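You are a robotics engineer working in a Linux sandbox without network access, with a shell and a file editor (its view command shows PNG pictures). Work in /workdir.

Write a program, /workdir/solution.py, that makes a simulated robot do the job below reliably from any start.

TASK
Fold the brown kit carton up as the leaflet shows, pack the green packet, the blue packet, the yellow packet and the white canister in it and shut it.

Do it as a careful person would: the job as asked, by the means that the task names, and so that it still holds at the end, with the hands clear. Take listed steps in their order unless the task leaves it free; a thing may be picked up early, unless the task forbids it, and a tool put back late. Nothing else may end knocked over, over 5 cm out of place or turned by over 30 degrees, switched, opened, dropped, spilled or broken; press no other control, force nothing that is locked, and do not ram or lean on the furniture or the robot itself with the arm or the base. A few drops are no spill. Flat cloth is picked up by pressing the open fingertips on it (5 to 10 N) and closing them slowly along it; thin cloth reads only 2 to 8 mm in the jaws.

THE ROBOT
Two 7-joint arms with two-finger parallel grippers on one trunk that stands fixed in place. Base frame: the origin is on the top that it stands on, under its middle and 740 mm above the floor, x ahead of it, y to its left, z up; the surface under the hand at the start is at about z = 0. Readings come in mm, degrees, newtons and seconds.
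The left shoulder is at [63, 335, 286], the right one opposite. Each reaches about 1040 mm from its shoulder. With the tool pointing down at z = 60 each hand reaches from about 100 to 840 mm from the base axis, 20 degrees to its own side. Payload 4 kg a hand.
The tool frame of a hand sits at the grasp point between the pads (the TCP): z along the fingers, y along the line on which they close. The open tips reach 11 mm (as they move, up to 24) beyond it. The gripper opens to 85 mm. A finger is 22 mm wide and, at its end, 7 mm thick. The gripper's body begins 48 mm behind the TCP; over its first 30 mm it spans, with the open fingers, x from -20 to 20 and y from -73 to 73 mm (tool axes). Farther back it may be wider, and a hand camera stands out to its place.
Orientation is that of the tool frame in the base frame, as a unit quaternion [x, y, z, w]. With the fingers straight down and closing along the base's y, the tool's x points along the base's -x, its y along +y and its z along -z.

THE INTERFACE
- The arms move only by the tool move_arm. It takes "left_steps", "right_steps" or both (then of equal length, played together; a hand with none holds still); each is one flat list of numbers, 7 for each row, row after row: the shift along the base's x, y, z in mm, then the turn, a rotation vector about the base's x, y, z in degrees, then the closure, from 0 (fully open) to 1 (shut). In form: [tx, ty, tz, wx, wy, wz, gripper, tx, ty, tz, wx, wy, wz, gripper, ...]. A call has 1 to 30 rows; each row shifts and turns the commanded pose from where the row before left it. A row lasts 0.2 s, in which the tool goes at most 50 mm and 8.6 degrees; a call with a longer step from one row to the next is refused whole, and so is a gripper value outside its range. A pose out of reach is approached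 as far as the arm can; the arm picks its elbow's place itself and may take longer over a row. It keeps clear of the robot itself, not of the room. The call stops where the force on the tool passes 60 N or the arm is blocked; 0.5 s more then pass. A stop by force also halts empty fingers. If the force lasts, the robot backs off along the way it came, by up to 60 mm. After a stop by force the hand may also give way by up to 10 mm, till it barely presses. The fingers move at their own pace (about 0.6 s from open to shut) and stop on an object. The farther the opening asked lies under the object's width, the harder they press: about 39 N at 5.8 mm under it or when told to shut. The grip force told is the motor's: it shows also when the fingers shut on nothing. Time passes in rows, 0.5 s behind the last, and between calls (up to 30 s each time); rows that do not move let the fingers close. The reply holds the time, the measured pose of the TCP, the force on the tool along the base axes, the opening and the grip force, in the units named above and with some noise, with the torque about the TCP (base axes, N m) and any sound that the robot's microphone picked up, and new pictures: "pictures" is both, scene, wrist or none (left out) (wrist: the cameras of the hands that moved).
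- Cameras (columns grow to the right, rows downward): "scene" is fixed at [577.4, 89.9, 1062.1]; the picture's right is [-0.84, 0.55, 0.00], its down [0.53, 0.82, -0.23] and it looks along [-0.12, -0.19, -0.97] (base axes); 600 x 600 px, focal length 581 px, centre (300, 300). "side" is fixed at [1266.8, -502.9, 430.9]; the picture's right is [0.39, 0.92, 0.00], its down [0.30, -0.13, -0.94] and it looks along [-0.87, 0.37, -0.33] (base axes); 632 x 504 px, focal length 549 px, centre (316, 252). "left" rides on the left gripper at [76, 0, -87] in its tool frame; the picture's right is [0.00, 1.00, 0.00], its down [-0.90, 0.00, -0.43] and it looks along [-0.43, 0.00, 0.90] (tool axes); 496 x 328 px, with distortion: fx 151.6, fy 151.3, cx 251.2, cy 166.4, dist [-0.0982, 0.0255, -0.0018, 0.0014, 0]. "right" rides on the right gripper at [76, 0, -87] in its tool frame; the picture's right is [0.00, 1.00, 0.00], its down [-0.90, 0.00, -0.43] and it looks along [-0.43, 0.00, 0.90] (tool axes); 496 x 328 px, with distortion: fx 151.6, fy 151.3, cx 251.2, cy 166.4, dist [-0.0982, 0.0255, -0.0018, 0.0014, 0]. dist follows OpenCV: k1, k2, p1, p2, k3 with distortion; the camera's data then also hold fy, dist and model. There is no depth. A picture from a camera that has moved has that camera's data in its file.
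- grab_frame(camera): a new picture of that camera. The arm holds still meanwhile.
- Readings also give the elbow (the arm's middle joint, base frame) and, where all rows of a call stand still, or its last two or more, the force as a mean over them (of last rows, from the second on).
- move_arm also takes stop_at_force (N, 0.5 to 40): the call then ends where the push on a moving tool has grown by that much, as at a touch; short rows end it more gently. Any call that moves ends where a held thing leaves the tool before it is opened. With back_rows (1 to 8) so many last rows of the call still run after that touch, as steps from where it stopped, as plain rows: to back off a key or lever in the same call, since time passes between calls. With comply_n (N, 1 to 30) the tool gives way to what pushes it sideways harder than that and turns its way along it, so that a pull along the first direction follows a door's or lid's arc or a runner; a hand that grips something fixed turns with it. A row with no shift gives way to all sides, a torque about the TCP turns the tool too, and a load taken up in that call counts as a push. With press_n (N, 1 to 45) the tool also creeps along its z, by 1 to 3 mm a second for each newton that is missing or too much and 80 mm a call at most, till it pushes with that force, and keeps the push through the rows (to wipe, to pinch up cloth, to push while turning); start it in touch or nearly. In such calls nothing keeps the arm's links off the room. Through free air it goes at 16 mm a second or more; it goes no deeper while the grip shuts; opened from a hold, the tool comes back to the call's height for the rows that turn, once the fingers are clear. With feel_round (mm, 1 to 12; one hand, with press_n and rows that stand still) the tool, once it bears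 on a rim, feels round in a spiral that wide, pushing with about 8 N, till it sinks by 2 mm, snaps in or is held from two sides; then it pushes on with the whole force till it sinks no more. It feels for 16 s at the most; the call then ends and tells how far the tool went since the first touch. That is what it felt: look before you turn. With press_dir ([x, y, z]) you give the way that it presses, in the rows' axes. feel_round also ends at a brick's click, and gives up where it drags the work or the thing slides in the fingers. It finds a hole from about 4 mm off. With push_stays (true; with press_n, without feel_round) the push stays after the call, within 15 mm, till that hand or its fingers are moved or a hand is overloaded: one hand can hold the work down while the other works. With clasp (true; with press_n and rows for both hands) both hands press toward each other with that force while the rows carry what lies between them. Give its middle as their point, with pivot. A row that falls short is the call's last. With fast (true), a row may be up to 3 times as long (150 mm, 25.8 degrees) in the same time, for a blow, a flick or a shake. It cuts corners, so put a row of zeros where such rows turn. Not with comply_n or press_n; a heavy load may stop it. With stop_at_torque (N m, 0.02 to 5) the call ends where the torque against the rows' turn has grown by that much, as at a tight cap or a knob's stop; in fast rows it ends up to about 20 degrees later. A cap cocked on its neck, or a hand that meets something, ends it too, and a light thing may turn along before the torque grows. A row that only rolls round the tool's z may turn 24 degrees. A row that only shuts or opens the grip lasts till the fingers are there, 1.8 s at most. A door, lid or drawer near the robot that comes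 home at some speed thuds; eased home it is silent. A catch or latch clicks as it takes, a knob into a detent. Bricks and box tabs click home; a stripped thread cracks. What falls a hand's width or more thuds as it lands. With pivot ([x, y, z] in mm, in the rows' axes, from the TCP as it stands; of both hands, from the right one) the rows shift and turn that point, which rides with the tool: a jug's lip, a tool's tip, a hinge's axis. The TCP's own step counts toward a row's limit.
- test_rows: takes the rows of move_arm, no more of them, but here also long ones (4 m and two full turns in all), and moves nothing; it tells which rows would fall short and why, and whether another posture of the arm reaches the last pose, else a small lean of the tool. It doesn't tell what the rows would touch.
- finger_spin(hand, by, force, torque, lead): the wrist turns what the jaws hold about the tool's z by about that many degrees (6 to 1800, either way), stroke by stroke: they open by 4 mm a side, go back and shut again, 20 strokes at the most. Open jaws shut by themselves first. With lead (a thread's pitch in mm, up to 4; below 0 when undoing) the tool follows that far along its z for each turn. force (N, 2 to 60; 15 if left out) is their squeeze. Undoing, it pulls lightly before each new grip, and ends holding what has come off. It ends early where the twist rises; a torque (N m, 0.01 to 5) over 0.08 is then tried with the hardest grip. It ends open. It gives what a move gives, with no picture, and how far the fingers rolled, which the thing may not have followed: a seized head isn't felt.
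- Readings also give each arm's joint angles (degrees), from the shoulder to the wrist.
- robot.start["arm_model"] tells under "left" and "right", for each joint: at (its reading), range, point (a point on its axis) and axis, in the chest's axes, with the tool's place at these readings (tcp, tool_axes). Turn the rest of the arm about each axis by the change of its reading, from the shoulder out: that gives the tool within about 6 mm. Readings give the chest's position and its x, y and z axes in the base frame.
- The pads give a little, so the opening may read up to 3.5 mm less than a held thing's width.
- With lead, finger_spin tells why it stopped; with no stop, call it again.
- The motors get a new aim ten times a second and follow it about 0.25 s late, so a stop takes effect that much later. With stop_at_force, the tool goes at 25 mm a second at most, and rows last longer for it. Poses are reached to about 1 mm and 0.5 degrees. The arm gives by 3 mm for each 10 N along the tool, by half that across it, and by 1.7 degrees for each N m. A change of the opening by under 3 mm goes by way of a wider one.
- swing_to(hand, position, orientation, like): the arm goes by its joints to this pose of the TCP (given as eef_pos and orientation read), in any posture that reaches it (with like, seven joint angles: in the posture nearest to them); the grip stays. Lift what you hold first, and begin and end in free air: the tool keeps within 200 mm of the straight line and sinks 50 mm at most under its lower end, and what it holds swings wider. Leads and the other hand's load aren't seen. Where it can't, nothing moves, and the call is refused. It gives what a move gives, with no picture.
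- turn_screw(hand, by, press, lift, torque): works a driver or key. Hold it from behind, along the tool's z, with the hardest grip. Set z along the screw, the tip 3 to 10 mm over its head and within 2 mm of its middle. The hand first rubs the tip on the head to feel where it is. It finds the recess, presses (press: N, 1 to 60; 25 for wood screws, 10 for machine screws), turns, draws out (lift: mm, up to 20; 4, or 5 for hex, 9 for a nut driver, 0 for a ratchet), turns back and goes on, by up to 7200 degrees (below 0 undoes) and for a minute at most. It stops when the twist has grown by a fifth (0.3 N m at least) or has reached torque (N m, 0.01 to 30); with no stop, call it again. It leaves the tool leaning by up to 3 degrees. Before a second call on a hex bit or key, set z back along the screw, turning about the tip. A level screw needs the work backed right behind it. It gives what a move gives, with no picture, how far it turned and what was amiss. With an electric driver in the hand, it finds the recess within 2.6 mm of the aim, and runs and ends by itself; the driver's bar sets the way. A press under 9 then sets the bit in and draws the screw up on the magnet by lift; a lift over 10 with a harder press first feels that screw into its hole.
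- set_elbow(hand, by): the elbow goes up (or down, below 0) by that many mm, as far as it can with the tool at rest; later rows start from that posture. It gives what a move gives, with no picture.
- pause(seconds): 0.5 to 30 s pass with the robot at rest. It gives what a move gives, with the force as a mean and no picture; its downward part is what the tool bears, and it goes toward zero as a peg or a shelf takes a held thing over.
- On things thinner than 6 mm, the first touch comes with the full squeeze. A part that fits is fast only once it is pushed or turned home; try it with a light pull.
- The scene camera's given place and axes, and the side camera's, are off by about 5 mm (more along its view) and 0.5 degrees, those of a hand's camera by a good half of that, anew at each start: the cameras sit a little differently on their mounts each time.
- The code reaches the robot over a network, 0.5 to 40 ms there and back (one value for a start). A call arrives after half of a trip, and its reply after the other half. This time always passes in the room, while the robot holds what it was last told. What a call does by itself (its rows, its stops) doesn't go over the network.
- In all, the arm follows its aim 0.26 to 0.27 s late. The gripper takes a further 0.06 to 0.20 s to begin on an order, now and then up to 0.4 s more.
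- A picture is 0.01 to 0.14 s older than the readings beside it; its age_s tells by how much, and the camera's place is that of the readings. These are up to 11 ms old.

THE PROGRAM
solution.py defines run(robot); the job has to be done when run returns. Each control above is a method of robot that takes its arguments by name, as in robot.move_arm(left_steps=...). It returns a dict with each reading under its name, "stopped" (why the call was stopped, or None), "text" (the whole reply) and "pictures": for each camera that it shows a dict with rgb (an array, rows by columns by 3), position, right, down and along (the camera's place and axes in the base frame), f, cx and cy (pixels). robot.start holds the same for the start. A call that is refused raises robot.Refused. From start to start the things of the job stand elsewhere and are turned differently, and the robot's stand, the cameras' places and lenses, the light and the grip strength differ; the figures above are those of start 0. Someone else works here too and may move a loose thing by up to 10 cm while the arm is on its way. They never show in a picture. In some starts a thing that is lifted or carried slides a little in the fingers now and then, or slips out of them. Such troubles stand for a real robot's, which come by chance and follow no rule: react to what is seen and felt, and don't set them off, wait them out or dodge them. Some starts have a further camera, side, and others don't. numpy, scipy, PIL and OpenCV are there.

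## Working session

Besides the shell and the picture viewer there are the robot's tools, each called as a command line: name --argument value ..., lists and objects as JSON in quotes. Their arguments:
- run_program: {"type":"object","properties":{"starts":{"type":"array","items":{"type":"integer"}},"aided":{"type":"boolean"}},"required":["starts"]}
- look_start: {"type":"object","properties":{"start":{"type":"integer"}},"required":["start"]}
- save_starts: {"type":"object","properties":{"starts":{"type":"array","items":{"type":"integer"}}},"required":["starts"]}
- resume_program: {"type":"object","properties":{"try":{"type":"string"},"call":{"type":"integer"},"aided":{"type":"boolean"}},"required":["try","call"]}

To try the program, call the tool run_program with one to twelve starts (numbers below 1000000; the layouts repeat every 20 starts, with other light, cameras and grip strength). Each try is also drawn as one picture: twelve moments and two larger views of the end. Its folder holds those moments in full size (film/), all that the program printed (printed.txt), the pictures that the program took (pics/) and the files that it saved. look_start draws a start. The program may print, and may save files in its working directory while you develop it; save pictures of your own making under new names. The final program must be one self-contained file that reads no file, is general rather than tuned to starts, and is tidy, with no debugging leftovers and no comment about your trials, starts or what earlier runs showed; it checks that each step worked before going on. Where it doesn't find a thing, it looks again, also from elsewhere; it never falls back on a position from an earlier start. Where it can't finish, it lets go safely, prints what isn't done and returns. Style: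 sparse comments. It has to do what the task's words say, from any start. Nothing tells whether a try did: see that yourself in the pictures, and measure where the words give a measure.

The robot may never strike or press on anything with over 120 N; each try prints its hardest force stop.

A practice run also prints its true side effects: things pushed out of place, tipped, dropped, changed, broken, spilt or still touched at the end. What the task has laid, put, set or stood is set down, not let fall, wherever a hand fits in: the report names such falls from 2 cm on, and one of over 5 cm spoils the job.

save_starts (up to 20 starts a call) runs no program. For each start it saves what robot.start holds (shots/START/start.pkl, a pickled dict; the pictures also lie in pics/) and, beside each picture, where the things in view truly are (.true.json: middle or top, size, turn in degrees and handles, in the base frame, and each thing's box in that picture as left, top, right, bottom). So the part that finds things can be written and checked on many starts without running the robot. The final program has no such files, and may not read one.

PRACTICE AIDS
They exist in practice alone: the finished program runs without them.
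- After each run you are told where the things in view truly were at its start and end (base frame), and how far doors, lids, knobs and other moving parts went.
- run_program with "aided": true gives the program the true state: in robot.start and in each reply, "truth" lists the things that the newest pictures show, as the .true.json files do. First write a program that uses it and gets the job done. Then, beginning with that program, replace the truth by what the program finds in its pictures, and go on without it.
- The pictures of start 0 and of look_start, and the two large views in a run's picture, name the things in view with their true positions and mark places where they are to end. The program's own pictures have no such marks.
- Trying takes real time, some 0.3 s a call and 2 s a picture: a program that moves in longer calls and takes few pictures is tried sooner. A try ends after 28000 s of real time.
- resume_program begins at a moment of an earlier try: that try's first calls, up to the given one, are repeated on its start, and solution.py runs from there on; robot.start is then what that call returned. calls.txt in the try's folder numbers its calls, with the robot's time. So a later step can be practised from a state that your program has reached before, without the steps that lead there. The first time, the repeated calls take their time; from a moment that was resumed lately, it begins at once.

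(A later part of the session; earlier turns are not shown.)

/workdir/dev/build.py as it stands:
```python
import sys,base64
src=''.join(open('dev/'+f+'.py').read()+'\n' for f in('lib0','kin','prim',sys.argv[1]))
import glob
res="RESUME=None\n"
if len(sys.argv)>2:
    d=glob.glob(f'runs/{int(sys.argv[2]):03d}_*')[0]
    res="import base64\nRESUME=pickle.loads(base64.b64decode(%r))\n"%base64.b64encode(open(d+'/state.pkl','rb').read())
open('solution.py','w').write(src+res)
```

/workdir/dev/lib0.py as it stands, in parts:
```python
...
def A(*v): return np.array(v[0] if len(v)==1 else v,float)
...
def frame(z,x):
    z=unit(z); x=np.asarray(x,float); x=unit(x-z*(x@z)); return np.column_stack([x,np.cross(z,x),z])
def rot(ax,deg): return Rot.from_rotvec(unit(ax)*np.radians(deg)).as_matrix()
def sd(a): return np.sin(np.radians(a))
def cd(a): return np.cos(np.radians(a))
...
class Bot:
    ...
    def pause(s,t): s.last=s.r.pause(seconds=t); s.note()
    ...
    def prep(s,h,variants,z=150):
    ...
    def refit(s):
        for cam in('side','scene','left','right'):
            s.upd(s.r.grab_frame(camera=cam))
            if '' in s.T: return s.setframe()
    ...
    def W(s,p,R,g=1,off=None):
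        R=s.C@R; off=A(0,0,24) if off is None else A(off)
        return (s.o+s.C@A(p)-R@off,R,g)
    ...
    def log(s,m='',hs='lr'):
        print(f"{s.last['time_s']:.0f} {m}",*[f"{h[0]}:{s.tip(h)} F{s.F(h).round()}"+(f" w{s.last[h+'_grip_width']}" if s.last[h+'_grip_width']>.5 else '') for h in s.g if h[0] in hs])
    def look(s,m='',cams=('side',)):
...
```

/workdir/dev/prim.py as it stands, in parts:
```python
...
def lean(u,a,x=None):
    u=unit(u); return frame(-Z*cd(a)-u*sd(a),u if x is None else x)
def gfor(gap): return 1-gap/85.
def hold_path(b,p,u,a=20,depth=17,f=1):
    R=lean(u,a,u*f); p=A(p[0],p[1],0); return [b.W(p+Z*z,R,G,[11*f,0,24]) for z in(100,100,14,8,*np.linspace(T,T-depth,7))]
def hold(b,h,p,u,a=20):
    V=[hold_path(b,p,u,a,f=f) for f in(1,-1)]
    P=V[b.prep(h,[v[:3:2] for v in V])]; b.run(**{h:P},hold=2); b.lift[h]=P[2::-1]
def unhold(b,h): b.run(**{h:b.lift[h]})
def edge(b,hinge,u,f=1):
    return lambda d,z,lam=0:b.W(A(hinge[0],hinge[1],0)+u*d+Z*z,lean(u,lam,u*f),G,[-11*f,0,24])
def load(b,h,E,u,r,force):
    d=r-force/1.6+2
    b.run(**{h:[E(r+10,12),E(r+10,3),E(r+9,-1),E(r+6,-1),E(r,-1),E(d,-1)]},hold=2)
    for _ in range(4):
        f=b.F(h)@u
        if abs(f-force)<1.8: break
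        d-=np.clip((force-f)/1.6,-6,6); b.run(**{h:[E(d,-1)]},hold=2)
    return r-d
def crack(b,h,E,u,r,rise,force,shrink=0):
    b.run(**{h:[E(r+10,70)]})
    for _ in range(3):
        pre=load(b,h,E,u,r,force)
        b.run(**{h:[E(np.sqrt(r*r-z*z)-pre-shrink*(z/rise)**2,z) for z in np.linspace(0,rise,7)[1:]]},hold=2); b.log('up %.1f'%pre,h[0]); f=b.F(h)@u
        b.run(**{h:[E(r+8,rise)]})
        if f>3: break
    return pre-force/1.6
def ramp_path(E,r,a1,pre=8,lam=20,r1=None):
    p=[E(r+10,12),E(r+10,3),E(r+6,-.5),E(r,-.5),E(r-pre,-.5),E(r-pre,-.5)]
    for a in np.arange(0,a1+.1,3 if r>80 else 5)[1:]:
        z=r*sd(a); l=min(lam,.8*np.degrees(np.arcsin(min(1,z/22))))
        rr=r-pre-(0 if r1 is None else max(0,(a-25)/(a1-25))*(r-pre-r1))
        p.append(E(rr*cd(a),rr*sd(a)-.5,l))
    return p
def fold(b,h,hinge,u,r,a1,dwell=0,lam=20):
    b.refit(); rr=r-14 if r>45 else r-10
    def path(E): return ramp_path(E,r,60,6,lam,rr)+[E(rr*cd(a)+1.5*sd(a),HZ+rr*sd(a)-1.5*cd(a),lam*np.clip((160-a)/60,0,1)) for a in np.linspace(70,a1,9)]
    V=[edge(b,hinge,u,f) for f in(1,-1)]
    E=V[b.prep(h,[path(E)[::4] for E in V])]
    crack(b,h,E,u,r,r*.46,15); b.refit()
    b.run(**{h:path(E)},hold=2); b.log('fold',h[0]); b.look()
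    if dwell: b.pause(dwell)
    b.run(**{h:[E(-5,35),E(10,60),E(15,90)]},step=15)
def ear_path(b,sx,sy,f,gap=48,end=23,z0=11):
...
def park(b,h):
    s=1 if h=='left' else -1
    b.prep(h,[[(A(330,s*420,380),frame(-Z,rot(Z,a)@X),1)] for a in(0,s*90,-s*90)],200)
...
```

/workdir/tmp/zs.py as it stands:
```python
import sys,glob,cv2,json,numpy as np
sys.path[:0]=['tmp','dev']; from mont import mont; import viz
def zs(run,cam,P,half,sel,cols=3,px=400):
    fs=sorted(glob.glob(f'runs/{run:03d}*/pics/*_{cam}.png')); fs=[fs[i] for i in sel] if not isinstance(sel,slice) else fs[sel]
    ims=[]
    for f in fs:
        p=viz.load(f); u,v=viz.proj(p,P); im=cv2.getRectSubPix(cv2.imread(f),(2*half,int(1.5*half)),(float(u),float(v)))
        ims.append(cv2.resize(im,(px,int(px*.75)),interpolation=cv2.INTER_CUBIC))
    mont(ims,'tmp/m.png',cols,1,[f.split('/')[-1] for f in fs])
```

View /workdir/runs/028_start18/film.png

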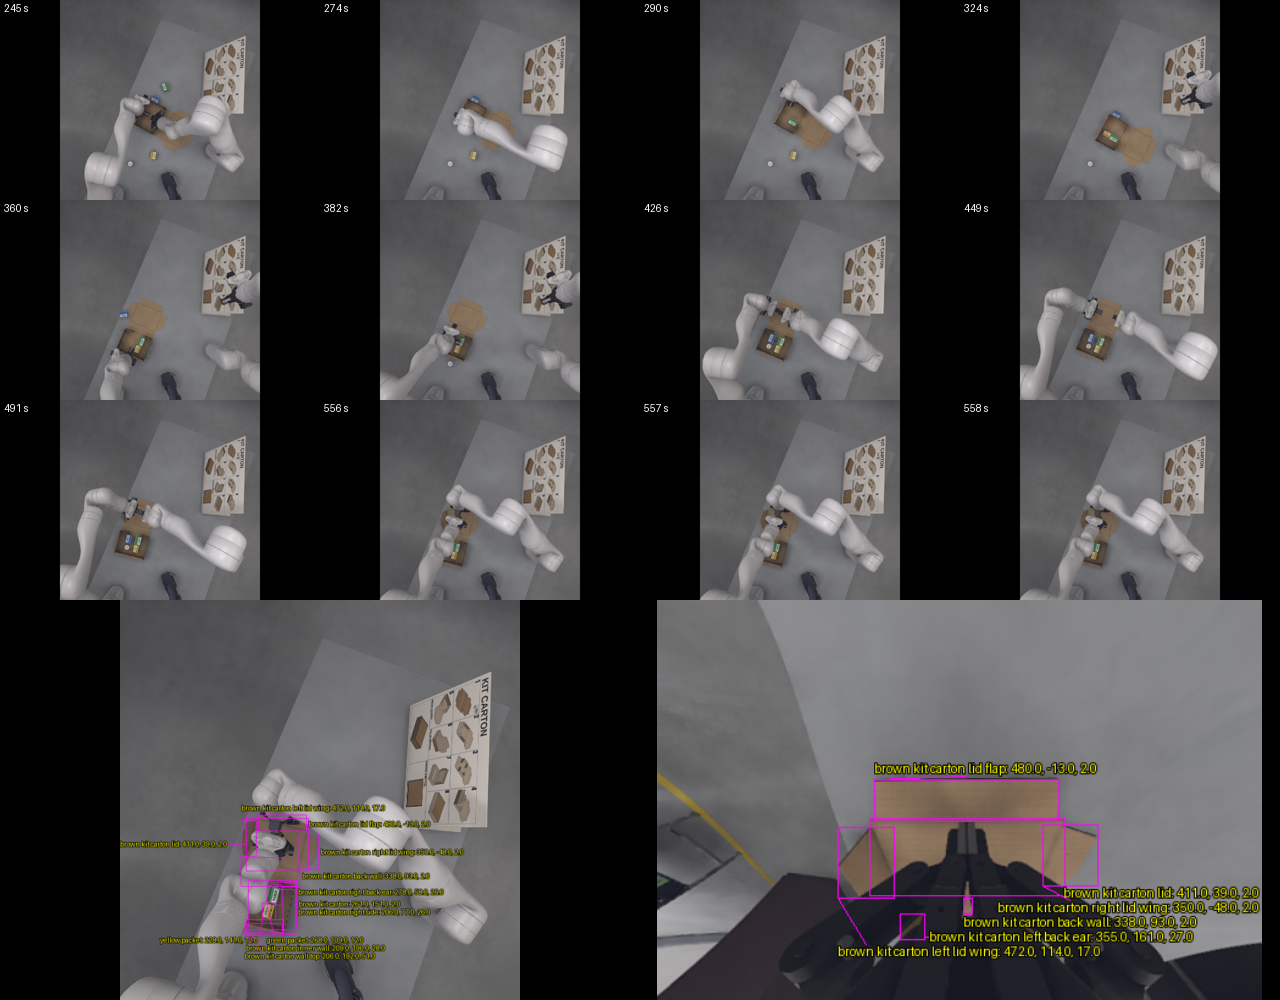

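```bash
cd /workdir && ls runs/028_start18/pics | grep png | tr '\n' ' '; cat runs/028_start18/calls.txt | sed -n '210,250p' | cut -c1-220
```

```text
232_side.png 233_side.png 234_side.png 244_side.png 245_side.png 253_side.png 257_side.png 265_side.png 267_side.png 274_side.png 301_side.png 303_side.png 306_side.png 307_scene.png 312_side.png 338_side.png 340_side.png 344_side.png 345_scene.png 347_side.png 348_scene.png 210 402.0 s move_arm
211 403.8 s move_arm
212 405.1 s move_arm
213 405.2 s grab_frame
214 406.1 s move_arm
215 409.8 s swing_to
216 413.3 s move_arm
217 413.4 s grab_frame
218 418.5 s swing_to
219 420.2 s move_arm
220 422.6 s move_arm
221 423.8 s move_arm
222 425.9 s move_arm
223 426.9 s move_arm
224 426.9 s grab_frame
225 433.3 s move_arm
226 433.3 s grab_frame
227 436.9 s pause
228 439.0 s move_arm
229 440.2 s move_arm
230 442.0 s swing_to
231 443.2 s move_arm
232 444.8 s move_arm
233 444.8 s grab_frame
234 446.0 s move_arm
235 447.5 s swing_to
236 448.7 s move_arm
237 451.0 s move_arm
238 452.2 s move_arm
239 453.4 s move_arm
240 454.5 s move_arm
241 455.7 s move_arm
242 457.9 s move_arm
243 458.8 s move_arm
244 461.0 s move_arm
245 462.1 s move_arm
246 463.3 s move_arm
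247 464.5 s move_arm
248 465.6 s move_arm
249 467.8 s move_arm
250 468.7 s move_arm
```

```bash
cd /workdir && python3 - <<'E'
import sys; sys.path.insert(0,'tmp')
from zs import zs
zs(28,'side',(420,0,130),110,[6,7,9,10,14,15],3,440)
E
python3 - <<'E'
import pickle,numpy as np
s=pickle.load(open('/workdir/shots/0/start.pkl','rb'))
for h in('left','right'):
    m=s['arm_model'][h]
    print(h)
    for k in m: print(' ',k,np.round(m[k],2).tolist())
print([k for k in s])
print({k:(list(v.keys())) for k,v in s['pictures'].items()})
E
```

```text
left
  at [28.18, 13.34, -14.53, 87.68, 3.46, 79.37, 137.01]
  range [[-175.0, 175.0], [-126.0, 126.0], [-175.0, 175.0], [2.0, 145.0], [-175.0, 175.0], [-117.0, 117.0], [-175.0, 175.0]]
  point [[60.0, 330.0, -128.3], [62.5, 334.7, 0.0], [108.3, 317.4, 204.7], [146.9, 289.8, 409.8], [292.5, 145.5, 371.9], [368.6, 74.4, 352.4], [368.7, 74.4, 185.0]]
  axis [[0.0, 0.0, -1.0], [0.47, 0.88, 0.0], [0.2, -0.11, 0.97], [0.67, 0.74, -0.06], [0.72, -0.67, -0.18], [0.68, 0.73, 0.0], [0.0, 0.0, -1.0]]Traceback (most recent call last):
  File "<stdin>", line 6, in <module>
    return _wrapfunc(a, 'round', decimals=decimals, out=out)
    return _wrapit(obj, method, *args, **kwds)
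    result = getattr(arr, method)(*args, **kwds)
numpy._core._exceptions._UFuncOutputCastingError: Cannot cast ufunc 'multiply' output from dtype('float64') to dtype('bool') with casting rule 'same_kind'
```

View /workdir/tmp/m.png

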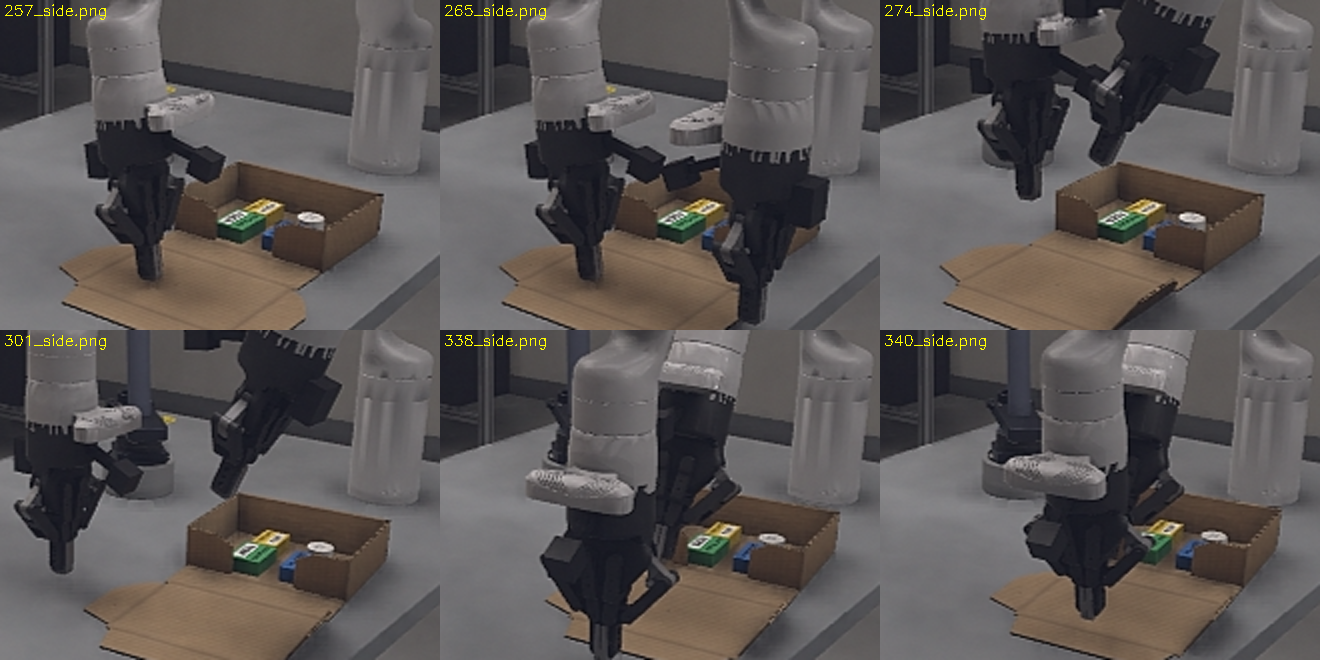

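```bash
cd /workdir && python3 - <<'E'
s=open('dev/prim.py').read()
s=s.replace("def hold(b,h,p,u,a=20):\n    V=[hold_path(b,p,u,a,f=f) for f in(1,-1)]","def hold(b,h,p,u,a=20,fs=(1,)):\n    V=[hold_path(b,p,u,a,f=f) for f in fs]")
s=s.replace("V=[edge(b,hinge,u,f) for f in(1,-1)]","V=[edge(b,hinge,u,f) for f in(1,)]")
s=s.replace("b.run(**{h:[E(-5,35),E(10,60),E(15,90)]},step=15)","b.run(**{h:[E(-5,35),E(10,60),E(15,90)]},step=15); assert not b.stops")
open('dev/prim.py','w').write(s)
E
cat > dev/e7.py <<'E'
def run(robot):
    b=Bot(robot); b.refit()
    hold(b,'right',(-195,45),Y,10)
    fold(b,'left',(-203,-87),-Y,39.5,150,3)
    hold(b,'left',(-195,-45),-Y); unhold(b,'right')
    fold(b,'right',(-203,87),Y,39.5,150,3,lam=12); b.look('',('side','scene'))
    unhold(b,'left'); park(b,'right'); hold(b,'left',(-125,0),X,25)
    fold(b,'right',(-254,0),-X,40,172,10); b.look('',('side','scene'))
    unhold(b,'left'); b.look('',('side','scene'))
E
python3 dev/build.py e7 28
```

```text
(no output)
```

resume_program --try "028_start18" --call 212 --aided true

```text
start 18: the simulator could not run this start; take another
```

resume_program --try "028_start18" --call 212 --aided true

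```text
start 18: the program ran to its end; ended at 527 s after 58 calls; force stops 0; side effects: none; picture: runs/030_start18/film.png
truly, at the start (base frame, mm): brown kit carton middle [407.0, -48.0, 2.0], turned 129.0 degrees; green packet middle [557.0, -217.0, 9.0], turned 176.0 degrees; brown kit carton inside top [405.0, -49.0, 3.0], turned 129.0 degrees; blue packet middle [603.0, -136.0, 9.0], turned -126.0 degrees; yellow packet middle [189.0, 29.0, 9.0], turned -33.0 degrees; white canister middle [191.0, 183.0, 9.0], turned 89.0 degrees; brown kit carton left back ear middle [405.0, -198.0, 2.0], turned to 0.0 degrees (shut 90.0, open 0.0); brown kit carton left side middle [480.0, -138.0, 2.0], turned to 0.0 degrees (shut 90.0, open 0.0); brown kit carton left lid wing middle [325.0, -249.0, 2.0], turned to 0.0 degrees (shut 90.0, open 0.0); brown kit carton right front ear middle [410.0, 104.0, 2.0], turned to -0.0 degrees (shut 90.0, open 0.0); brown kit carton left front ear middle [555.0, -77.0, 2.0], turned to -0.0 degrees (shut 90.0, open 0.0); brown kit carton back wall middle [332.0, -108.0, 2.0], turned to -0.0 degrees (shut 90.0, open 0.0); brown kit carton inner wall middle [525.0, 48.0, 2.0], turned to -0.0 degrees (shut 90.0, open 0.0); brown kit carton wall top middle [503.0, 30.0, 2.0], turned to -0.0 degrees (shut 90.0, open 0.0); brown kit carton front wall middle [482.0, 13.0, 2.0], turned to -0.0 degrees (shut 90.0, open 0.0); brown kit carton right side middle [334.0, 43.0, 2.0], turned to 0.0 degrees (shut 90.0, open 0.0)
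truly, at the end (base frame, mm): brown kit carton middle [296.0, 111.0, 2.0], turned -136.0 degrees; green packet middle [296.0, 69.0, 12.0], turned -46.0 degrees; brown kit carton inside top [297.0, 110.0, 3.0], turned -136.0 degrees; blue packet middle [337.0, 117.0, 12.0], turned 134.0 degrees; yellow packet middle [260.0, 108.0, 12.0], turned 135.0 degrees; white canister middle [300.0, 152.0, 12.0], turned 135.0 degrees; brown kit carton lid flap middle [470.0, -68.0, 21.0], turned to 101.5 degrees (shut 90.0, open 0.0); brown kit carton back wall middle [363.0, 42.0, 2.0], turned to -0.0 degrees (shut 90.0, open 0.0); brown kit carton right back ear middle [298.0, 16.0, 27.0], turned to 86.7 degrees (shut 90.0, open 0.0); brown kit carton left back ear middle [390.0, 106.0, 27.0], turned to 88.4 degrees (shut 90.0, open 0.0); brown kit carton lid middle [426.0, -24.0, 2.0], turned to 0.0 degrees (shut 90.0, open 0.0); brown kit carton right lid wing middle [365.0, -87.0, 20.0], turned to 84.5 degrees (shut 90.0, open 0.0); brown kit carton left lid wing middle [492.0, 36.0, 20.0], turned to 83.3 degrees (shut 90.0, open 0.0); brown kit carton right side middle [230.0, 47.0, 26.0], turned to 88.7 degrees (shut 90.0, open 0.0); brown kit carton left side middle [362.0, 175.0, 26.0], turned to 88.7 degrees (shut 90.0, open 0.0); brown kit carton wall top middle [248.0, 160.0, 51.0], turned to 79.4 degrees (shut 90.0, open 0.0)
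truly, parts that move: brown kit carton left back ear turns from 90 (shut) to 0 (open) degrees: 0 at the start, -11.3 to 154.2 on the way, 88.4 at the end; brown kit carton left side turns from 90 (shut) to 0 (open) degrees: 0 at the start, 0 to 140 on the way, 88.7 at the end; brown kit carton left lid wing turns from 90 (shut) to 0 (open) degrees: 0 at the start, 0 to 145.9 on the way, 83.3 at the end; brown kit carton right front ear turns from 90 (shut) to 0 (open) degrees: -0 at the start, -20.5 to 152.9 on the way, 89.6 at the end; brown kit carton left front ear turns from 90 (shut) to 0 (open) degrees: -0 at the start, -11.3 to 152.1 on the way, 89.6 at the end; brown kit carton back wall turns from 90 (shut) to 0 (open) degrees: -0 at the start, -0.2 to 0.2 on the way, -0 at the end; brown kit carton inner wall turns from 90 (shut) to 0 (open) degrees: -0 at the start, -1.6 to 110.2 on the way, 99.6 at the end; brown kit carton wall top turns from 90 (shut) to 0 (open) degrees: -0 at the start, -0 to 98.9 on the way, 79.4 at the end
resumed 403.8 404.1
426 up 11.0 l:[-203.3 -132.2   20.2] F[ -0. -12.   1.]
433 fold l:[-203.2  -74.    17.3] F[-1. -3.  2.]
LOOK  [0. 0. 2.] -135.0 0 iw=100 lbe=88 llw=146 ls=89 rbe=87 rs=89
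450.7 swing right 0 margin 7 [ -4.  21. -50. 118.  20.  51. 168.] 
458 up 8.8 r:[-205.   133.6   16.5] F[-3. 13.  0.]
465 fold r:[-202.7   73.4   17.3] F[1. 2. 3.]
LOOK  [0. 0. 2.] -136.0 0 llw=83 rlw=148
LOOK  [-1. -1.  2.] -136.0 0 rlw=85
483.9 swing left 0 margin 14 [  63.   16.   25.  125.  -30.   18. -148.] 
504 up 11.8 r:[-300.     1.4   21.6] F[-14.   2.   2.]
512 fold r:[-235.4   -1.9    8.4] F[-2.  1.  3.]
LOOK  [0. 0. 2.] -136.0 0 lf=169
LOOK  [0. 0. 2.] -136.0 0 lf=102
LOOK  [ 1. -1.  2.] -136.0 0 wt=79
```

```bash
cd /workdir && tail -4 runs/030_start18/calls.txt && cat > dev/e8.py <<'E'
def over(E,f,r=112,lam=25): return E(-(r*sd(f)-1.5*cd(f)),50.7+r*cd(f)+1.5*sd(f),lam*np.clip((90-f)/50,0,1))
def run(robot):
    b=Bot(robot); b.refit(); park(b,'right')
    V=[[b.W(A(68,0,z),frame(-Z,Y*f),gfor(36)) for z in(100,100,50,32)] for f in(1,-1)]
    P=V[b.prep('left',V)]; b.run(left=P); b.run(left=[(*P[-1][:2],1)],hold=4); b.log('pinch'); b.refit()
    h='right'; E=edge(b,(-71.5,0),-X); r=184
    Q=ramp_path(E,r,60,5,25,168)+[E(165*cd(a),HZ+165*sd(a),25) for a in np.arange(65,91,5)]
    b.prep(h,[Q[::4]+[over(E,f) for f in(30,60,90)]])
    crack(b,h,E,-X,r,70,8); b.look('crack'); b.refit()
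    b.run(right=Q); b.log('90'); b.look()
    b.run(right=[over(E,f) for f in(5,10,15)]); b.log('15'); b.look(); b.pause(3)
    b.run(right=[E(40,170,25),E(110,170,25)]); b.look('rel')
    b.run(left=[P[-1]],hold=3); b.run(left=[P[0]]); park(b,'left'); b.refit(); b.look('free',('side','scene')); assert not b.stops
    b.run(right=[E(150,170,25),E(150,110,25)]+[E(165*cd(a),HZ+165*sd(a),25) for a in np.arange(45,91,5)]); b.log('90','r'); b.look()
    for fs in((10,20,30),(40,50),(55,60),(65,70),(75,80),(85,),(90,)):
        b.run(right=[over(E,f) for f in fs],step=12,hold=2); b.log(fs[-1],'r'); b.look()
    b.pause(5); b.run(right=[E(-112,130)],step=15); b.look('end',('side','scene','right'))
E
python3 dev/build.py e8 30
```

```text
267 524.7 s grab_frame
268 526.4 s move_arm
269 526.5 s grab_frame
270 526.5 s grab_frame
```

resume_program --try "030_start18" --call 268 --aided true

```text
start 18: the program ran to its end; ended at 596 s after 53 calls; force stops 0; side effects: none; picture: runs/031_start18/film.png
truly, at the start (base frame, mm): brown kit carton middle [407.0, -48.0, 2.0], turned 129.0 degrees; green packet middle [557.0, -217.0, 9.0], turned 176.0 degrees; brown kit carton inside top [405.0, -49.0, 3.0], turned 129.0 degrees; blue packet middle [603.0, -136.0, 9.0], turned -126.0 degrees; yellow packet middle [189.0, 29.0, 9.0], turned -33.0 degrees; white canister middle [191.0, 183.0, 9.0], turned 89.0 degrees; brown kit carton left back ear middle [405.0, -198.0, 2.0], turned to 0.0 degrees (shut 90.0, open 0.0); brown kit carton left side middle [480.0, -138.0, 2.0], turned to 0.0 degrees (shut 90.0, open 0.0); brown kit carton left lid wing middle [325.0, -249.0, 2.0], turned to 0.0 degrees (shut 90.0, open 0.0); brown kit carton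 right front ear middle [410.0, 104.0, 2.0], turned to -0.0 degrees (shut 90.0, open 0.0); brown kit carton left front ear middle [555.0, -77.0, 2.0], turned to -0.0 degrees (shut 90.0, open 0.0); brown kit carton back wall middle [332.0, -108.0, 2.0], turned to -0.0 degrees (shut 90.0, open 0.0); brown kit carton inner wall middle [525.0, 48.0, 2.0], turned to -0.0 degrees (shut 90.0, open 0.0); brown kit carton wall top middle [503.0, 30.0, 2.0], turned to -0.0 degrees (shut 90.0, open 0.0); brown kit carton front wall middle [482.0, 13.0, 2.0], turned to -0.0 degrees (shut 90.0, open 0.0); brown kit carton right side middle [334.0, 43.0, 2.0], turned to 0.0 degrees (shut 90.0, open 0.0)
truly, at the end (base frame, mm): brown kit carton middle [296.0, 111.0, 2.0], turned -136.0 degrees; green packet middle [296.0, 69.0, 12.0], turned -46.0 degrees; brown kit carton inside top [297.0, 110.0, 3.0], turned -136.0 degrees; blue packet middle [337.0, 117.0, 12.0], turned 134.0 degrees; yellow packet middle [260.0, 108.0, 12.0], turned 134.0 degrees; white canister middle [300.0, 152.0, 12.0], turned 135.0 degrees; brown kit carton wall top middle [248.0, 160.0, 51.0], turned to 80.2 degrees (shut 90.0, open 0.0); brown kit carton inner wall middle [251.0, 158.0, 28.0], turned to 98.8 degrees (shut 90.0, open 0.0); brown kit carton front wall middle [246.0, 163.0, 26.0], turned to 89.5 degrees (shut 90.0, open 0.0); brown kit carton right side middle [230.0, 47.0, 26.0], turned to 88.8 degrees (shut 90.0, open 0.0); brown kit carton left side middle [362.0, 175.0, 26.0], turned to 88.8 degrees (shut 90.0, open 0.0); brown kit carton right back ear middle [298.0, 16.0, 27.0], turned to 86.7 degrees (shut 90.0, open 0.0); brown kit carton left back ear middle [390.0, 106.0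, 27.0], turned to 88.3 degrees (shut 90.0, open 0.0); brown kit carton back wall middle [363.0, 42.0, 2.0], turned to 1.0 degrees (shut 90.0, open 0.0); brown kit carton lid middle [423.0, -21.0, 24.0], turned to 18.1 degrees (shut 90.0, open 0.0); brown kit carton right lid wing middle [357.0, -80.0, 43.0], turned to 84.4 degrees (shut 90.0, open 0.0)
truly, parts that move: brown kit carton left back ear turns from 90 (shut) to 0 (open) degrees: 0 at the start, 0 to 88.5 on the way, 88.3 at the end; brown kit carton left side turns from 90 (shut) to 0 (open) degrees: 0 at the start, 0 to 88.8 on the way, 88.8 at the end; brown kit carton left lid wing turns from 90 (shut) to 0 (open) degrees: 0 at the start, 0 to 145.9 on the way, 83.3 at the end; brown kit carton right front ear turns from 90 (shut) to 0 (open) degrees: -0 at the start, -0 to -0 on the way, -0 at the end; brown kit carton left front ear turns from 90 (shut) to 0 (open) degrees: -0 at the start, -0 to -0 on the way, -0 at the end; brown kit carton back wall turns from 90 (shut) to 0 (open) degrees: -0 at the start, -0.2 to 1 on the way, 1 at the end; brown kit carton inner wall turns from 90 (shut) to 0 (open) degrees: -0 at the start, -0 to 100.3 on the way, 98.8 at the end; brown kit carton wall top turns from 90 (shut) to 0 (open) degrees: -0 at the start, -0 to 80.3 on the way, 80.2 at the end
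resumed 526.4 526.4
535.7 swing left 1 margin 4 [ 42.   4.   0. 131.   0.  45. -86.] 
  ! ['heard: click, click']
540 pinch l:[69.2 -0.3 32.9] F[-0.  2. -0.] w9.9 r:[-405.2  344.2  356.3] F[ 0.  0. -0.]
551 up 8.0 r:[-247.5   -0.2   69.5] F[-4. -1.  0.]
LOOK crack [0. 0. 2.] -136.0 0 fw=90 iw=100 lbe=88 llw=83 ls=89 lf=101 rlw=84 rs=89 wt=80
560 90 l:[68.2 -1.2 32.7] F[-1. -0.  0.] w9.9 r:[-80.7   0.6 161.1] F[-0.  0.  1.]
LOOK  [-1. -1.  2.] -136.0 0 lid=18 rbe=87
562 15 l:[68.2 -1.2 32.7] F[-0.  1.  0.] w9.9 r:[-54.7   0.4 154.1] F[0. 1. 0.]
LOOK  [-1. -1.  2.] -136.0 0 
LOOK rel [-1. -1.  2.] -136.0 0 
LOOK free [0. 0. 2.] -136.0 0 
578 90 r:[-80.7   0.3 161.5] F[-1. -1. -0.]
LOOK  [0. 0. 2.] -136.0 0 
580 30 r:[-26.4  -0.2 144. ] F[ 0. -0.  0.]
LOOK  [0. 0. 2.] -136.0 0 
582 50 r:[  3.8  -2.1 119.4] F[0. 0. 0.]
LOOK  [0. 0. 2.] -136.0 0 
584 60 r:[ 14.8  -1.8 104.9] F[0. 0. 1.]
LOOK  [0. 0. 2.] -136.0 0 
585 70 r:[22.3 -0.2 88.9] F[ 1. -1. -0.]
LOOK  [0. 0. 2.] -136.0 0 
586 80 r:[27.5  0.7 70.7] F[-0. -0.  0.]
LOOK  [0. 0. 2.] -136.0 0 
588 85 r:[28.9  0.5 61.4] F[ 1. -0. -0.]
LOOK  [0. 0. 2.] -136.0 0 
589 90 r:[28.8  1.  51.6] F[ 0. -1.  0.]
LOOK  [0. 0. 2.] -136.0 0 
LOOK end [0. 0. 2.] -136.0 0
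```

```bash
cd /workdir && cat > dev/e8.py <<'E'
def over(E,f,r=112,lam=25): return E(-(r*sd(f)-1.5*cd(f)),50.7+r*cd(f)+1.5*sd(f),lam*np.clip((90-f)/50,0,1))
def run(robot):
    b=Bot(robot); b.refit(); park(b,'right')
    V=[[b.W(A(68,0,z),frame(-Z,Y*f),gfor(36)) for z in(100,100,50,32)] for f in(1,-1)]
    P=V[b.prep('left',V)]; b.run(left=P); b.run(left=[(*P[-1][:2],1)],hold=4); b.refit()
    h='right'; H=A(-71.5,0,HZ)
    def K(t,g,up=0):
        Rt=rot(Y,t); return b.W(H+Rt@(A(-198,88.5,12+up)-H),Rt@lean(-X,25),g)
    b.prep(h,[[K(0,.6,80),K(0,.6),K(45,1)]])
    b.run(right=[K(0,.65,80)]*2+[K(0,.65)]); b.run(right=[K(0,1)],hold=4); b.log('wing','r')
    for ts in((5,10),(15,20,25),(30,35,40,45)):
        b.run(right=[K(t,1) for t in ts],hold=2); b.log(ts[-1],'r'); b.look()
    b.run(right=[K(45,.65)],hold=3); b.run(right=[K(45,.65,50)]); b.look('rel'); b.refit()
    E=edge(b,(-71.5,0),-X)
    Q=[E(200,170,25)]*2+[E(200,45,25)]*2+[E(168*cd(a),HZ+168*sd(a),25) for a in np.arange(15,91,5)]
    b.run(right=Q); b.log('90'); b.look()
    b.run(right=[over(E,f) for f in(5,10,15)]); b.log('15'); b.look(); b.pause(3)
    b.run(right=[E(40,170,25),E(110,170,25),E(170,170,25)]); b.look('rel')
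    b.run(left=[P[-1]],hold=3); b.run(left=[P[0]]); park(b,'left'); b.refit(); b.look('free',('side','scene')); assert not b.stops
    b.run(right=[E(170,110,25)]+[E(165*cd(a),HZ+165*sd(a),25) for a in np.arange(45,91,5)]); b.log('90','r'); b.look()
    for fs in((10,20,30),(40,50),(55,60),(65,70),(75,80),(85,),(90,)):
        b.run(right=[over(E,f) for f in fs],step=12,hold=2); b.log(fs[-1],'r'); b.look()
    b.pause(5); b.run(right=[E(-112,130)],step=15); b.look('end',('side','scene','right'))
E
python3 dev/build.py e8 30
```

```text
(no output)
```

resume_program --try "030_start18" --call 268 --aided true

```text
start 18: the program ran to its end; ended at 596 s after 56 calls; force stops 0; side effects: none; picture: runs/032_start18/film.png
truly, at the start (base frame, mm): brown kit carton middle [407.0, -48.0, 2.0], turned 129.0 degrees; green packet middle [557.0, -217.0, 9.0], turned 176.0 degrees; brown kit carton inside top [405.0, -49.0, 3.0], turned 129.0 degrees; blue packet middle [603.0, -136.0, 9.0], turned -126.0 degrees; yellow packet middle [189.0, 29.0, 9.0], turned -33.0 degrees; white canister middle [191.0, 183.0, 9.0], turned 89.0 degrees; brown kit carton left back ear middle [405.0, -198.0, 2.0], turned to 0.0 degrees (shut 90.0, open 0.0); brown kit carton left side middle [480.0, -138.0, 2.0], turned to 0.0 degrees (shut 90.0, open 0.0); brown kit carton left lid wing middle [325.0, -249.0, 2.0], turned to 0.0 degrees (shut 90.0, open 0.0); brown kit carton right front ear middle [410.0, 104.0, 2.0], turned to -0.0 degrees (shut 90.0, open 0.0); brown kit carton left front ear middle [555.0, -77.0, 2.0], turned to -0.0 degrees (shut 90.0, open 0.0); brown kit carton back wall middle [332.0, -108.0, 2.0], turned to -0.0 degrees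 (shut 90.0, open 0.0); brown kit carton inner wall middle [525.0, 48.0, 2.0], turned to -0.0 degrees (shut 90.0, open 0.0); brown kit carton wall top middle [503.0, 30.0, 2.0], turned to -0.0 degrees (shut 90.0, open 0.0); brown kit carton front wall middle [482.0, 13.0, 2.0], turned to -0.0 degrees (shut 90.0, open 0.0); brown kit carton right side middle [334.0, 43.0, 2.0], turned to 0.0 degrees (shut 90.0, open 0.0)
truly, at the end (base frame, mm): brown kit carton middle [296.0, 111.0, 2.0], turned -136.0 degrees; green packet middle [295.0, 68.0, 12.0], turned -46.0 degrees; brown kit carton inside top [297.0, 110.0, 3.0], turned -136.0 degrees; blue packet middle [336.0, 116.0, 12.0], turned 134.0 degrees; yellow packet middle [261.0, 108.0, 12.0], turned 135.0 degrees; white canister middle [301.0, 152.0, 12.0], turned 135.0 degrees; brown kit carton wall top middle [248.0, 160.0, 51.0], turned to 79.6 degrees (shut 90.0, open 0.0); brown kit carton inner wall middle [251.0, 158.0, 28.0], turned to 99.4 degrees (shut 90.0, open 0.0); brown kit carton front wall middle [246.0, 163.0, 26.0], turned to 89.5 degrees (shut 90.0, open 0.0); brown kit carton right side middle [230.0, 47.0, 26.0], turned to 88.8 degrees (shut 90.0, open 0.0); brown kit carton left side middle [362.0, 175.0, 26.0], turned to 88.8 degrees (shut 90.0, open 0.0); brown kit carton right back ear middle [298.0, 16.0, 27.0], turned to 86.7 degrees (shut 90.0, open 0.0); brown kit carton left back ear middle [390.0, 106.0, 27.0], turned to 88.3 degrees (shut 90.0, open 0.0); brown kit carton back wall middle [362.0, 42.0, 7.0], turned to 12.2 degrees (shut 90.0, open 0.0); brown kit carton lid middle [424.0, -22.0, 25.0], turned to -0.7 degrees (shut 90.0, open 0.0); brown kit carton right lid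 wing middle [360.0, -83.0, 44.0], turned to 84.5 degrees (shut 90.0, open 0.0)
truly, parts that move: brown kit carton left back ear turns from 90 (shut) to 0 (open) degrees: 0 at the start, 0 to 88.4 on the way, 88.3 at the end; brown kit carton left side turns from 90 (shut) to 0 (open) degrees: 0 at the start, 0 to 88.8 on the way, 88.8 at the end; brown kit carton left lid wing turns from 90 (shut) to 0 (open) degrees: 0 at the start, 0 to 83.3 on the way, 83.3 at the end; brown kit carton right front ear turns from 90 (shut) to 0 (open) degrees: -0 at the start, -0 to -0 on the way, -0 at the end; brown kit carton left front ear turns from 90 (shut) to 0 (open) degrees: -0 at the start, -0 to -0 on the way, -0 at the end; brown kit carton back wall turns from 90 (shut) to 0 (open) degrees: -0 at the start, -0 to 40.3 on the way, 12.2 at the end; brown kit carton inner wall turns from 90 (shut) to 0 (open) degrees: -0 at the start, -0 to 101 on the way, 99.4 at the end; brown kit carton wall top turns from 90 (shut) to 0 (open) degrees: -0 at the start, -0 to 79.9 on the way, 79.6 at the end
resumed 526.4 526.4
535.7 swing left 1 margin 4 [ 42.   4.   0. 131.   0.  45. -86.] 
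546 wing r:[-198.4   88.4    8.3] F[ 1. -1.  0.] w2.6
  ! ['heard: click, click']
547 10 r:[-196.1   87.2   31.2] F[-0.  1. -0.] w2.6
LOOK  [0. 0. 3.] -136.0 1 bw=6 iw=101 lbe=88 llw=83 ls=89 lid=2 lf=101 rbe=87 rlw=90 rs=89 wt=80
549 25 r:[-182.2   89.5   63.6] F[-4.  1. -1.] w3.2
LOOK  [2. 1. 4.] -137.0 2 bw=19 lid=5
551 45 r:[-155.2   88.8   98. ] F[-4. -0. -1.] w3.0
LOOK  [2. 1. 3.] -136.0 1 bw=40
LOOK rel [0. 0. 2.] -136.0 0 bw=10 lid=-2 rlw=84
560 90 l:[68.5 -0.4 32.6] F[ 1. -0. -0.] w9.9 r:[-79.7   1.8 165.9] F[0. 1. 1.]
LOOK  [0. 0. 2.] -136.0 0 bw=12
561 15 l:[68.5 -0.6 32.6] F[-0. -1. -0.] w9.9 r:[-55.2   0.7 154.2] F[-1.  0. -1.]
LOOK  [0. 0. 2.] -136.0 0 
LOOK rel [0. 0. 2.] -136.0 0 
LOOK free [0. 0. 2.] -136.0 0 
578 90 r:[-80.8  -0.2 161.1] F[-1. -1. -0.]
LOOK  [0. 0. 2.] -136.0 0 
580 30 r:[-26.7  -0.3 143.5] F[ 0. -0.  0.]
LOOK  [0. 0. 2.] -136.0 0 fw=90
582 50 r:[  3.7  -1.7 118.6] F[0. 0. 0.]
LOOK  [0. 0. 2.] -136.0 0 
583 60 r:[ 15.5  -1.3 104.2] F[0. 0. 1.]
LOOK  [0. 0. 2.] -136.0 0 
585 70 r:[21.9  0.  88.2] F[ 1. -1. -0.]
LOOK  [0. 0. 2.] -136.0 0 
586 80 r:[27.9 -0.1 70.3] F[-0. -0.  0.]
LOOK  [0. 0. 2.] -136.0 0 
588 85 r:[29.1  0.7 60.9] F[ 1. -0. -0.]
LOOK  [0. 0. 2.] -136.0 0 
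589 90 r:[28.7  0.8 51.5] F[ 0. -1.  0.]
LOOK  [0. 0. 2.] -136.0 0 
LOOK end [0. 0. 2.] -136.0 0
```

```bash
cd /workdir && grep -n "" runs/032_start18/calls.txt | sed -n '283,296p' | cut -d: -f2- | tr '\n' ';'; cat > dev/e8.py <<'E'
def over(E,f,r=112,lam=25): return E(-(r*sd(f)-1.5*cd(f)),50.7+r*cd(f)+1.5*sd(f),lam*np.clip((90-f)/50,0,1))
def run(robot):
    b=Bot(robot); b.refit()
    E=edge(b,(-71.5,0),-X)
    Q=[E(205,170,25)]*2+[E(205,12,25)]*2+[E(172*cd(a),HZ+172*sd(a),25) for a in np.arange(4,91,5)]
    b.run(right=Q[:12]); b.log('39'); b.look()
    b.run(right=Q[12:]); b.log('90'); b.look()
    b.run(right=[over(E,f) for f in(5,10,15)]); b.log('15'); b.look(); b.pause(3)
    b.run(right=[E(40,170,25),E(110,170,25),E(200,170,25)]); b.look('rel')
    assert b.seen['back wall']>30
    p,R=b.cmd['left']; b.run(left=[(p,R,.6)],hold=3); b.run(left=[(p+Z*80,R,.6)]); park(b,'left'); b.refit(); b.look('free',('side','scene')); assert not b.stops
    b.run(right=[E(200,80,25)]*2+[E(168*cd(a),HZ+168*sd(a),25) for a in np.arange(30,91,5)]); b.log('90','r'); b.look()
    for fs in((10,20,30),(40,50),(55,60),(65,70),(75,80),(85,),(90,)):
        b.run(right=[over(E,f) for f in fs],step=12,hold=2); b.log(fs[-1],'r'); b.look()
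    b.pause(5); b.run(right=[E(-112,130)],step=15); b.look('end',('side','scene','right'))
E
python3 dev/build.py e8 32
```

```text
283 548.8 s grab_frame;284 550.6 s move_arm;285 550.6 s grab_frame;286 552.2 s move_arm;287 553.4 s move_arm;288 553.4 s grab_frame;289 553.4 s grab_frame;290 559.7 s move_arm;291 559.8 s grab_frame;292 561.1 s move_arm;293 561.2 s grab_frame;294 564.7 s pause;295 566.7 s move_arm;296 566.7 s grab_frame;
```

resume_program --try "032_start18" --call 287 --aided true

```text
start 18: the program ran to its end; ended at 598 s after 38 calls; force stops 0; side effects: kit carton flap is still touched; kit carton lid is still touched; picture: runs/033_start18/film.png
truly, at the start (base frame, mm): brown kit carton middle [407.0, -48.0, 2.0], turned 129.0 degrees; green packet middle [557.0, -217.0, 9.0], turned 176.0 degrees; brown kit carton inside top [405.0, -49.0, 3.0], turned 129.0 degrees; blue packet middle [603.0, -136.0, 9.0], turned -126.0 degrees; yellow packet middle [189.0, 29.0, 9.0], turned -33.0 degrees; white canister middle [191.0, 183.0, 9.0], turned 89.0 degrees; brown kit carton left back ear middle [405.0, -198.0, 2.0], turned to 0.0 degrees (shut 90.0, open 0.0); brown kit carton left side middle [480.0, -138.0, 2.0], turned to 0.0 degrees (shut 90.0, open 0.0); brown kit carton left lid wing middle [325.0, -249.0, 2.0], turned to 0.0 degrees (shut 90.0, open 0.0); brown kit carton right front ear middle [410.0, 104.0, 2.0], turned to -0.0 degrees (shut 90.0, open 0.0); brown kit carton left front ear middle [555.0, -77.0, 2.0], turned to -0.0 degrees (shut 90.0, open 0.0); brown kit carton back wall middle [332.0, -108.0, 2.0], turned to -0.0 degrees (shut 90.0, open 0.0); brown kit carton inner wall middle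 [525.0, 48.0, 2.0], turned to -0.0 degrees (shut 90.0, open 0.0); brown kit carton wall top middle [503.0, 30.0, 2.0], turned to -0.0 degrees (shut 90.0, open 0.0); brown kit carton front wall middle [482.0, 13.0, 2.0], turned to -0.0 degrees (shut 90.0, open 0.0); brown kit carton right side middle [334.0, 43.0, 2.0], turned to 0.0 degrees (shut 90.0, open 0.0)
truly, at the end (base frame, mm): brown kit carton middle [199.0, 210.0, 36.0], turned -136.0 degrees; green packet middle [179.0, 187.0, 50.0], turned -46.0 degrees; brown kit carton inside top [199.0, 210.0, 39.0], turned -136.0 degrees; blue packet middle [215.0, 240.0, 43.0], turned 133.0 degrees; brown kit carton lid middle [254.0, 152.0, 186.0], turned to 1.6 degrees (shut 90.0, open 0.0); brown kit carton back wall middle [245.0, 162.0, 96.0], turned to 50.7 degrees (shut 90.0, open 0.0); brown kit carton lid flap middle [253.0, 154.0, 235.0], turned to 151.0 degrees (shut 90.0, open 0.0); brown kit carton left lid wing middle [306.0, 227.0, 191.0], turned to 83.3 degrees (shut 90.0, open 0.0); brown kit carton left back ear middle [278.0, 221.0, 92.0], turned to 88.7 degrees (shut 90.0, open 0.0); brown kit carton right lid wing middle [178.0, 104.0, 192.0], turned to 84.4 degrees (shut 90.0, open 0.0); brown kit carton right back ear middle [186.0, 131.0, 92.0], turned to 87.4 degrees (shut 90.0, open 0.0); brown kit carton left side middle [256.0, 283.0, 58.0], turned to 88.8 degrees (shut 90.0, open 0.0); brown kit carton right side middle [124.0, 155.0, 58.0], turned to 88.8 degrees (shut 90.0, open 0.0)
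truly, parts that move: brown kit carton left back ear turns from 90 (shut) to 0 (open) degrees: 0 at the start, 0 to 90 on the way, 88.7 at the end; brown kit carton left side turns from 90 (shut) to 0 (open) degrees: 0 at the start, 0 to 88.8 on the way, 88.8 at the end; brown kit carton left lid wing turns from 90 (shut) to 0 (open) degrees: 0 at the start, 0 to 83.3 on the way, 83.3 at the end; brown kit carton right front ear turns from 90 (shut) to 0 (open) degrees: -0 at the start, -0 to -0 on the way, -0 at the end; brown kit carton left front ear turns from 90 (shut) to 0 (open) degrees: -0 at the start, -0 to -0 on the way, -0 at the end; brown kit carton back wall turns from 90 (shut) to 0 (open) degrees: -0 at the start, -0 to 90.5 on the way, 50.7 at the end; brown kit carton inner wall turns from 90 (shut) to 0 (open) degrees: -0 at the start, -0 to 101 on the way, 99.4 at the end; brown kit carton wall top turns from 90 (shut) to 0 (open) degrees: -0 at the start, -0 to 79.9 on the way, 79.6 at the end
resumed 553.4 553.4
558 39 l:[69.1 -0.5 32.6] F[ 1. -1. -0.] w9.8 r:[-215.4    1.2  104.6] F[ 0. -0.  0.]
LOOK  [1. 1. 2.] -136.0 0 bw=35 iw=101 lbe=88 llw=83 ls=89 lid=8 lf=101 rbe=87 rlw=84 rs=89 wt=80
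561 90 l:[68.8 -0.6 32.6] F[ 1. -0. -0.] w9.8 r:[-85.2   1.1 168.1] F[-1. -1.  0.]
LOOK  [0. 0. 2.] -136.0 0 bw=82 lid=10 rbe=89
562 15 l:[69.2 -0.4 32.5] F[ 1. -1.  1.] w9.8 r:[-54.5   1.6 154.1] F[-1. -2. -0.]
LOOK  [1. 1. 2.] -136.0 0 bw=90 lbe=90 lid=14
LOOK rel [0. 0. 2.] -136.0 0 bw=40 lid=0 rbe=87
LOOK free [0. 0. 2.] -136.0 0 
580 90 r:[-83.2  -1.  164.2] F[-0.  0.  1.]
LOOK  [44.  1.  2.] -136.0 0 bw=72 lid=4
582 30 r:[-24.4  -1.2 143.3] F[-1. -1.  0.]
LOOK  [94.  1.  2.] -135.0 0 
584 50 r:[  4.6   0.4 119.1] F[-1.  0. -1.]
LOOK  [132.   2.   2.] -136.0 0 bw=69
585 60 r:[ 14.2   0.7 104.9] F[ 0.  1. -1.]
LOOK  [132.   2.   2.] -136.0 0 bw=72
587 70 r:[22.5  0.4 88.5] F[0. 0. 1.]
LOOK  [132.   2.   2.] -136.0 0 bw=76
588 80 r:[27.4  0.4 70.7] F[-1. -1.  3.]
LOOK  [132.   2.   2.] -136.0 0 bw=79 lid=6 lf=111 rbe=89
589 85 r:[27.9  0.3 62.8] F[-0. -0.  3.]
LOOK  [132.   2.   2.] -136.0 0 lf=143
591 90 r:[30.5 -0.7 58.6] F[-2.  2. 14.]
LOOK  [132.   2.   1.] -136.0 0 lid=10 lf=152
LOOK end [139.   1.  36.] -136.0 29 bw=51 lid=2
```

```bash
cd /workdir && sed -n '288,305p' runs/033_start18/calls.txt | tr '\n' ';'; cat > dev/e9.py <<'E'
def run(robot):
    b=Bot(robot); b.refit()
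    def E(d,z,lam=0): return b.W(A(-71.5-d,25,z),lean(-X,lam),G,[-11,0,24])
    def over(f,r=112,lam=25): return E(-(r*sd(f)-1.5*cd(f)),50.7+r*cd(f)+1.5*sd(f),lam*np.clip((90-f)/50,0.6,1))
    V=[[b.W(A(68,-55,z),lean(-Y,25,rot(Z,a)@X),1,[-11,0,24]) for z in(120,120,62,57,54,51,49,47)] for a in(0,-15,15)]
    P=V[b.prep('left',[v[::7] for v in V])]; b.run(left=P,hold=2); b.log('held','l')
    b.run(right=[E(200,80,25)]*2+[E(168*cd(a),HZ+168*sd(a),25) for a in np.arange(30,91,5)]); b.log('90'); b.look()
    for fs in((10,20,30),(40,50),(55,60),(65,70),(75,80),(85,),(90,),(93,)):
        b.run(right=[over(f) for f in fs],step=12,hold=2); b.log(fs[-1]); b.look()
    b.pause(5); b.run(right=[E(-112,130,15)],step=15); b.look('up'); b.run(left=P[:1]); b.pause(5); b.look('end',('side','scene','right'))
E
python3 dev/build.py e9 33
```

```text
288 553.4 s grab_frame;289 558.3 s move_arm;290 558.4 s grab_frame;291 561.1 s move_arm;292 561.2 s grab_frame;293 562.5 s move_arm;294 562.6 s grab_frame;295 566.1 s pause;296 568.1 s move_arm;297 568.1 s grab_frame;298 569.9 s move_arm;299 571.0 s move_arm;300 572.2 s move_arm;301 575.7 s swing_to;302 575.7 s grab_frame;303 575.8 s grab_frame;304 575.8 s grab_frame;305 580.0 s move_arm;
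```

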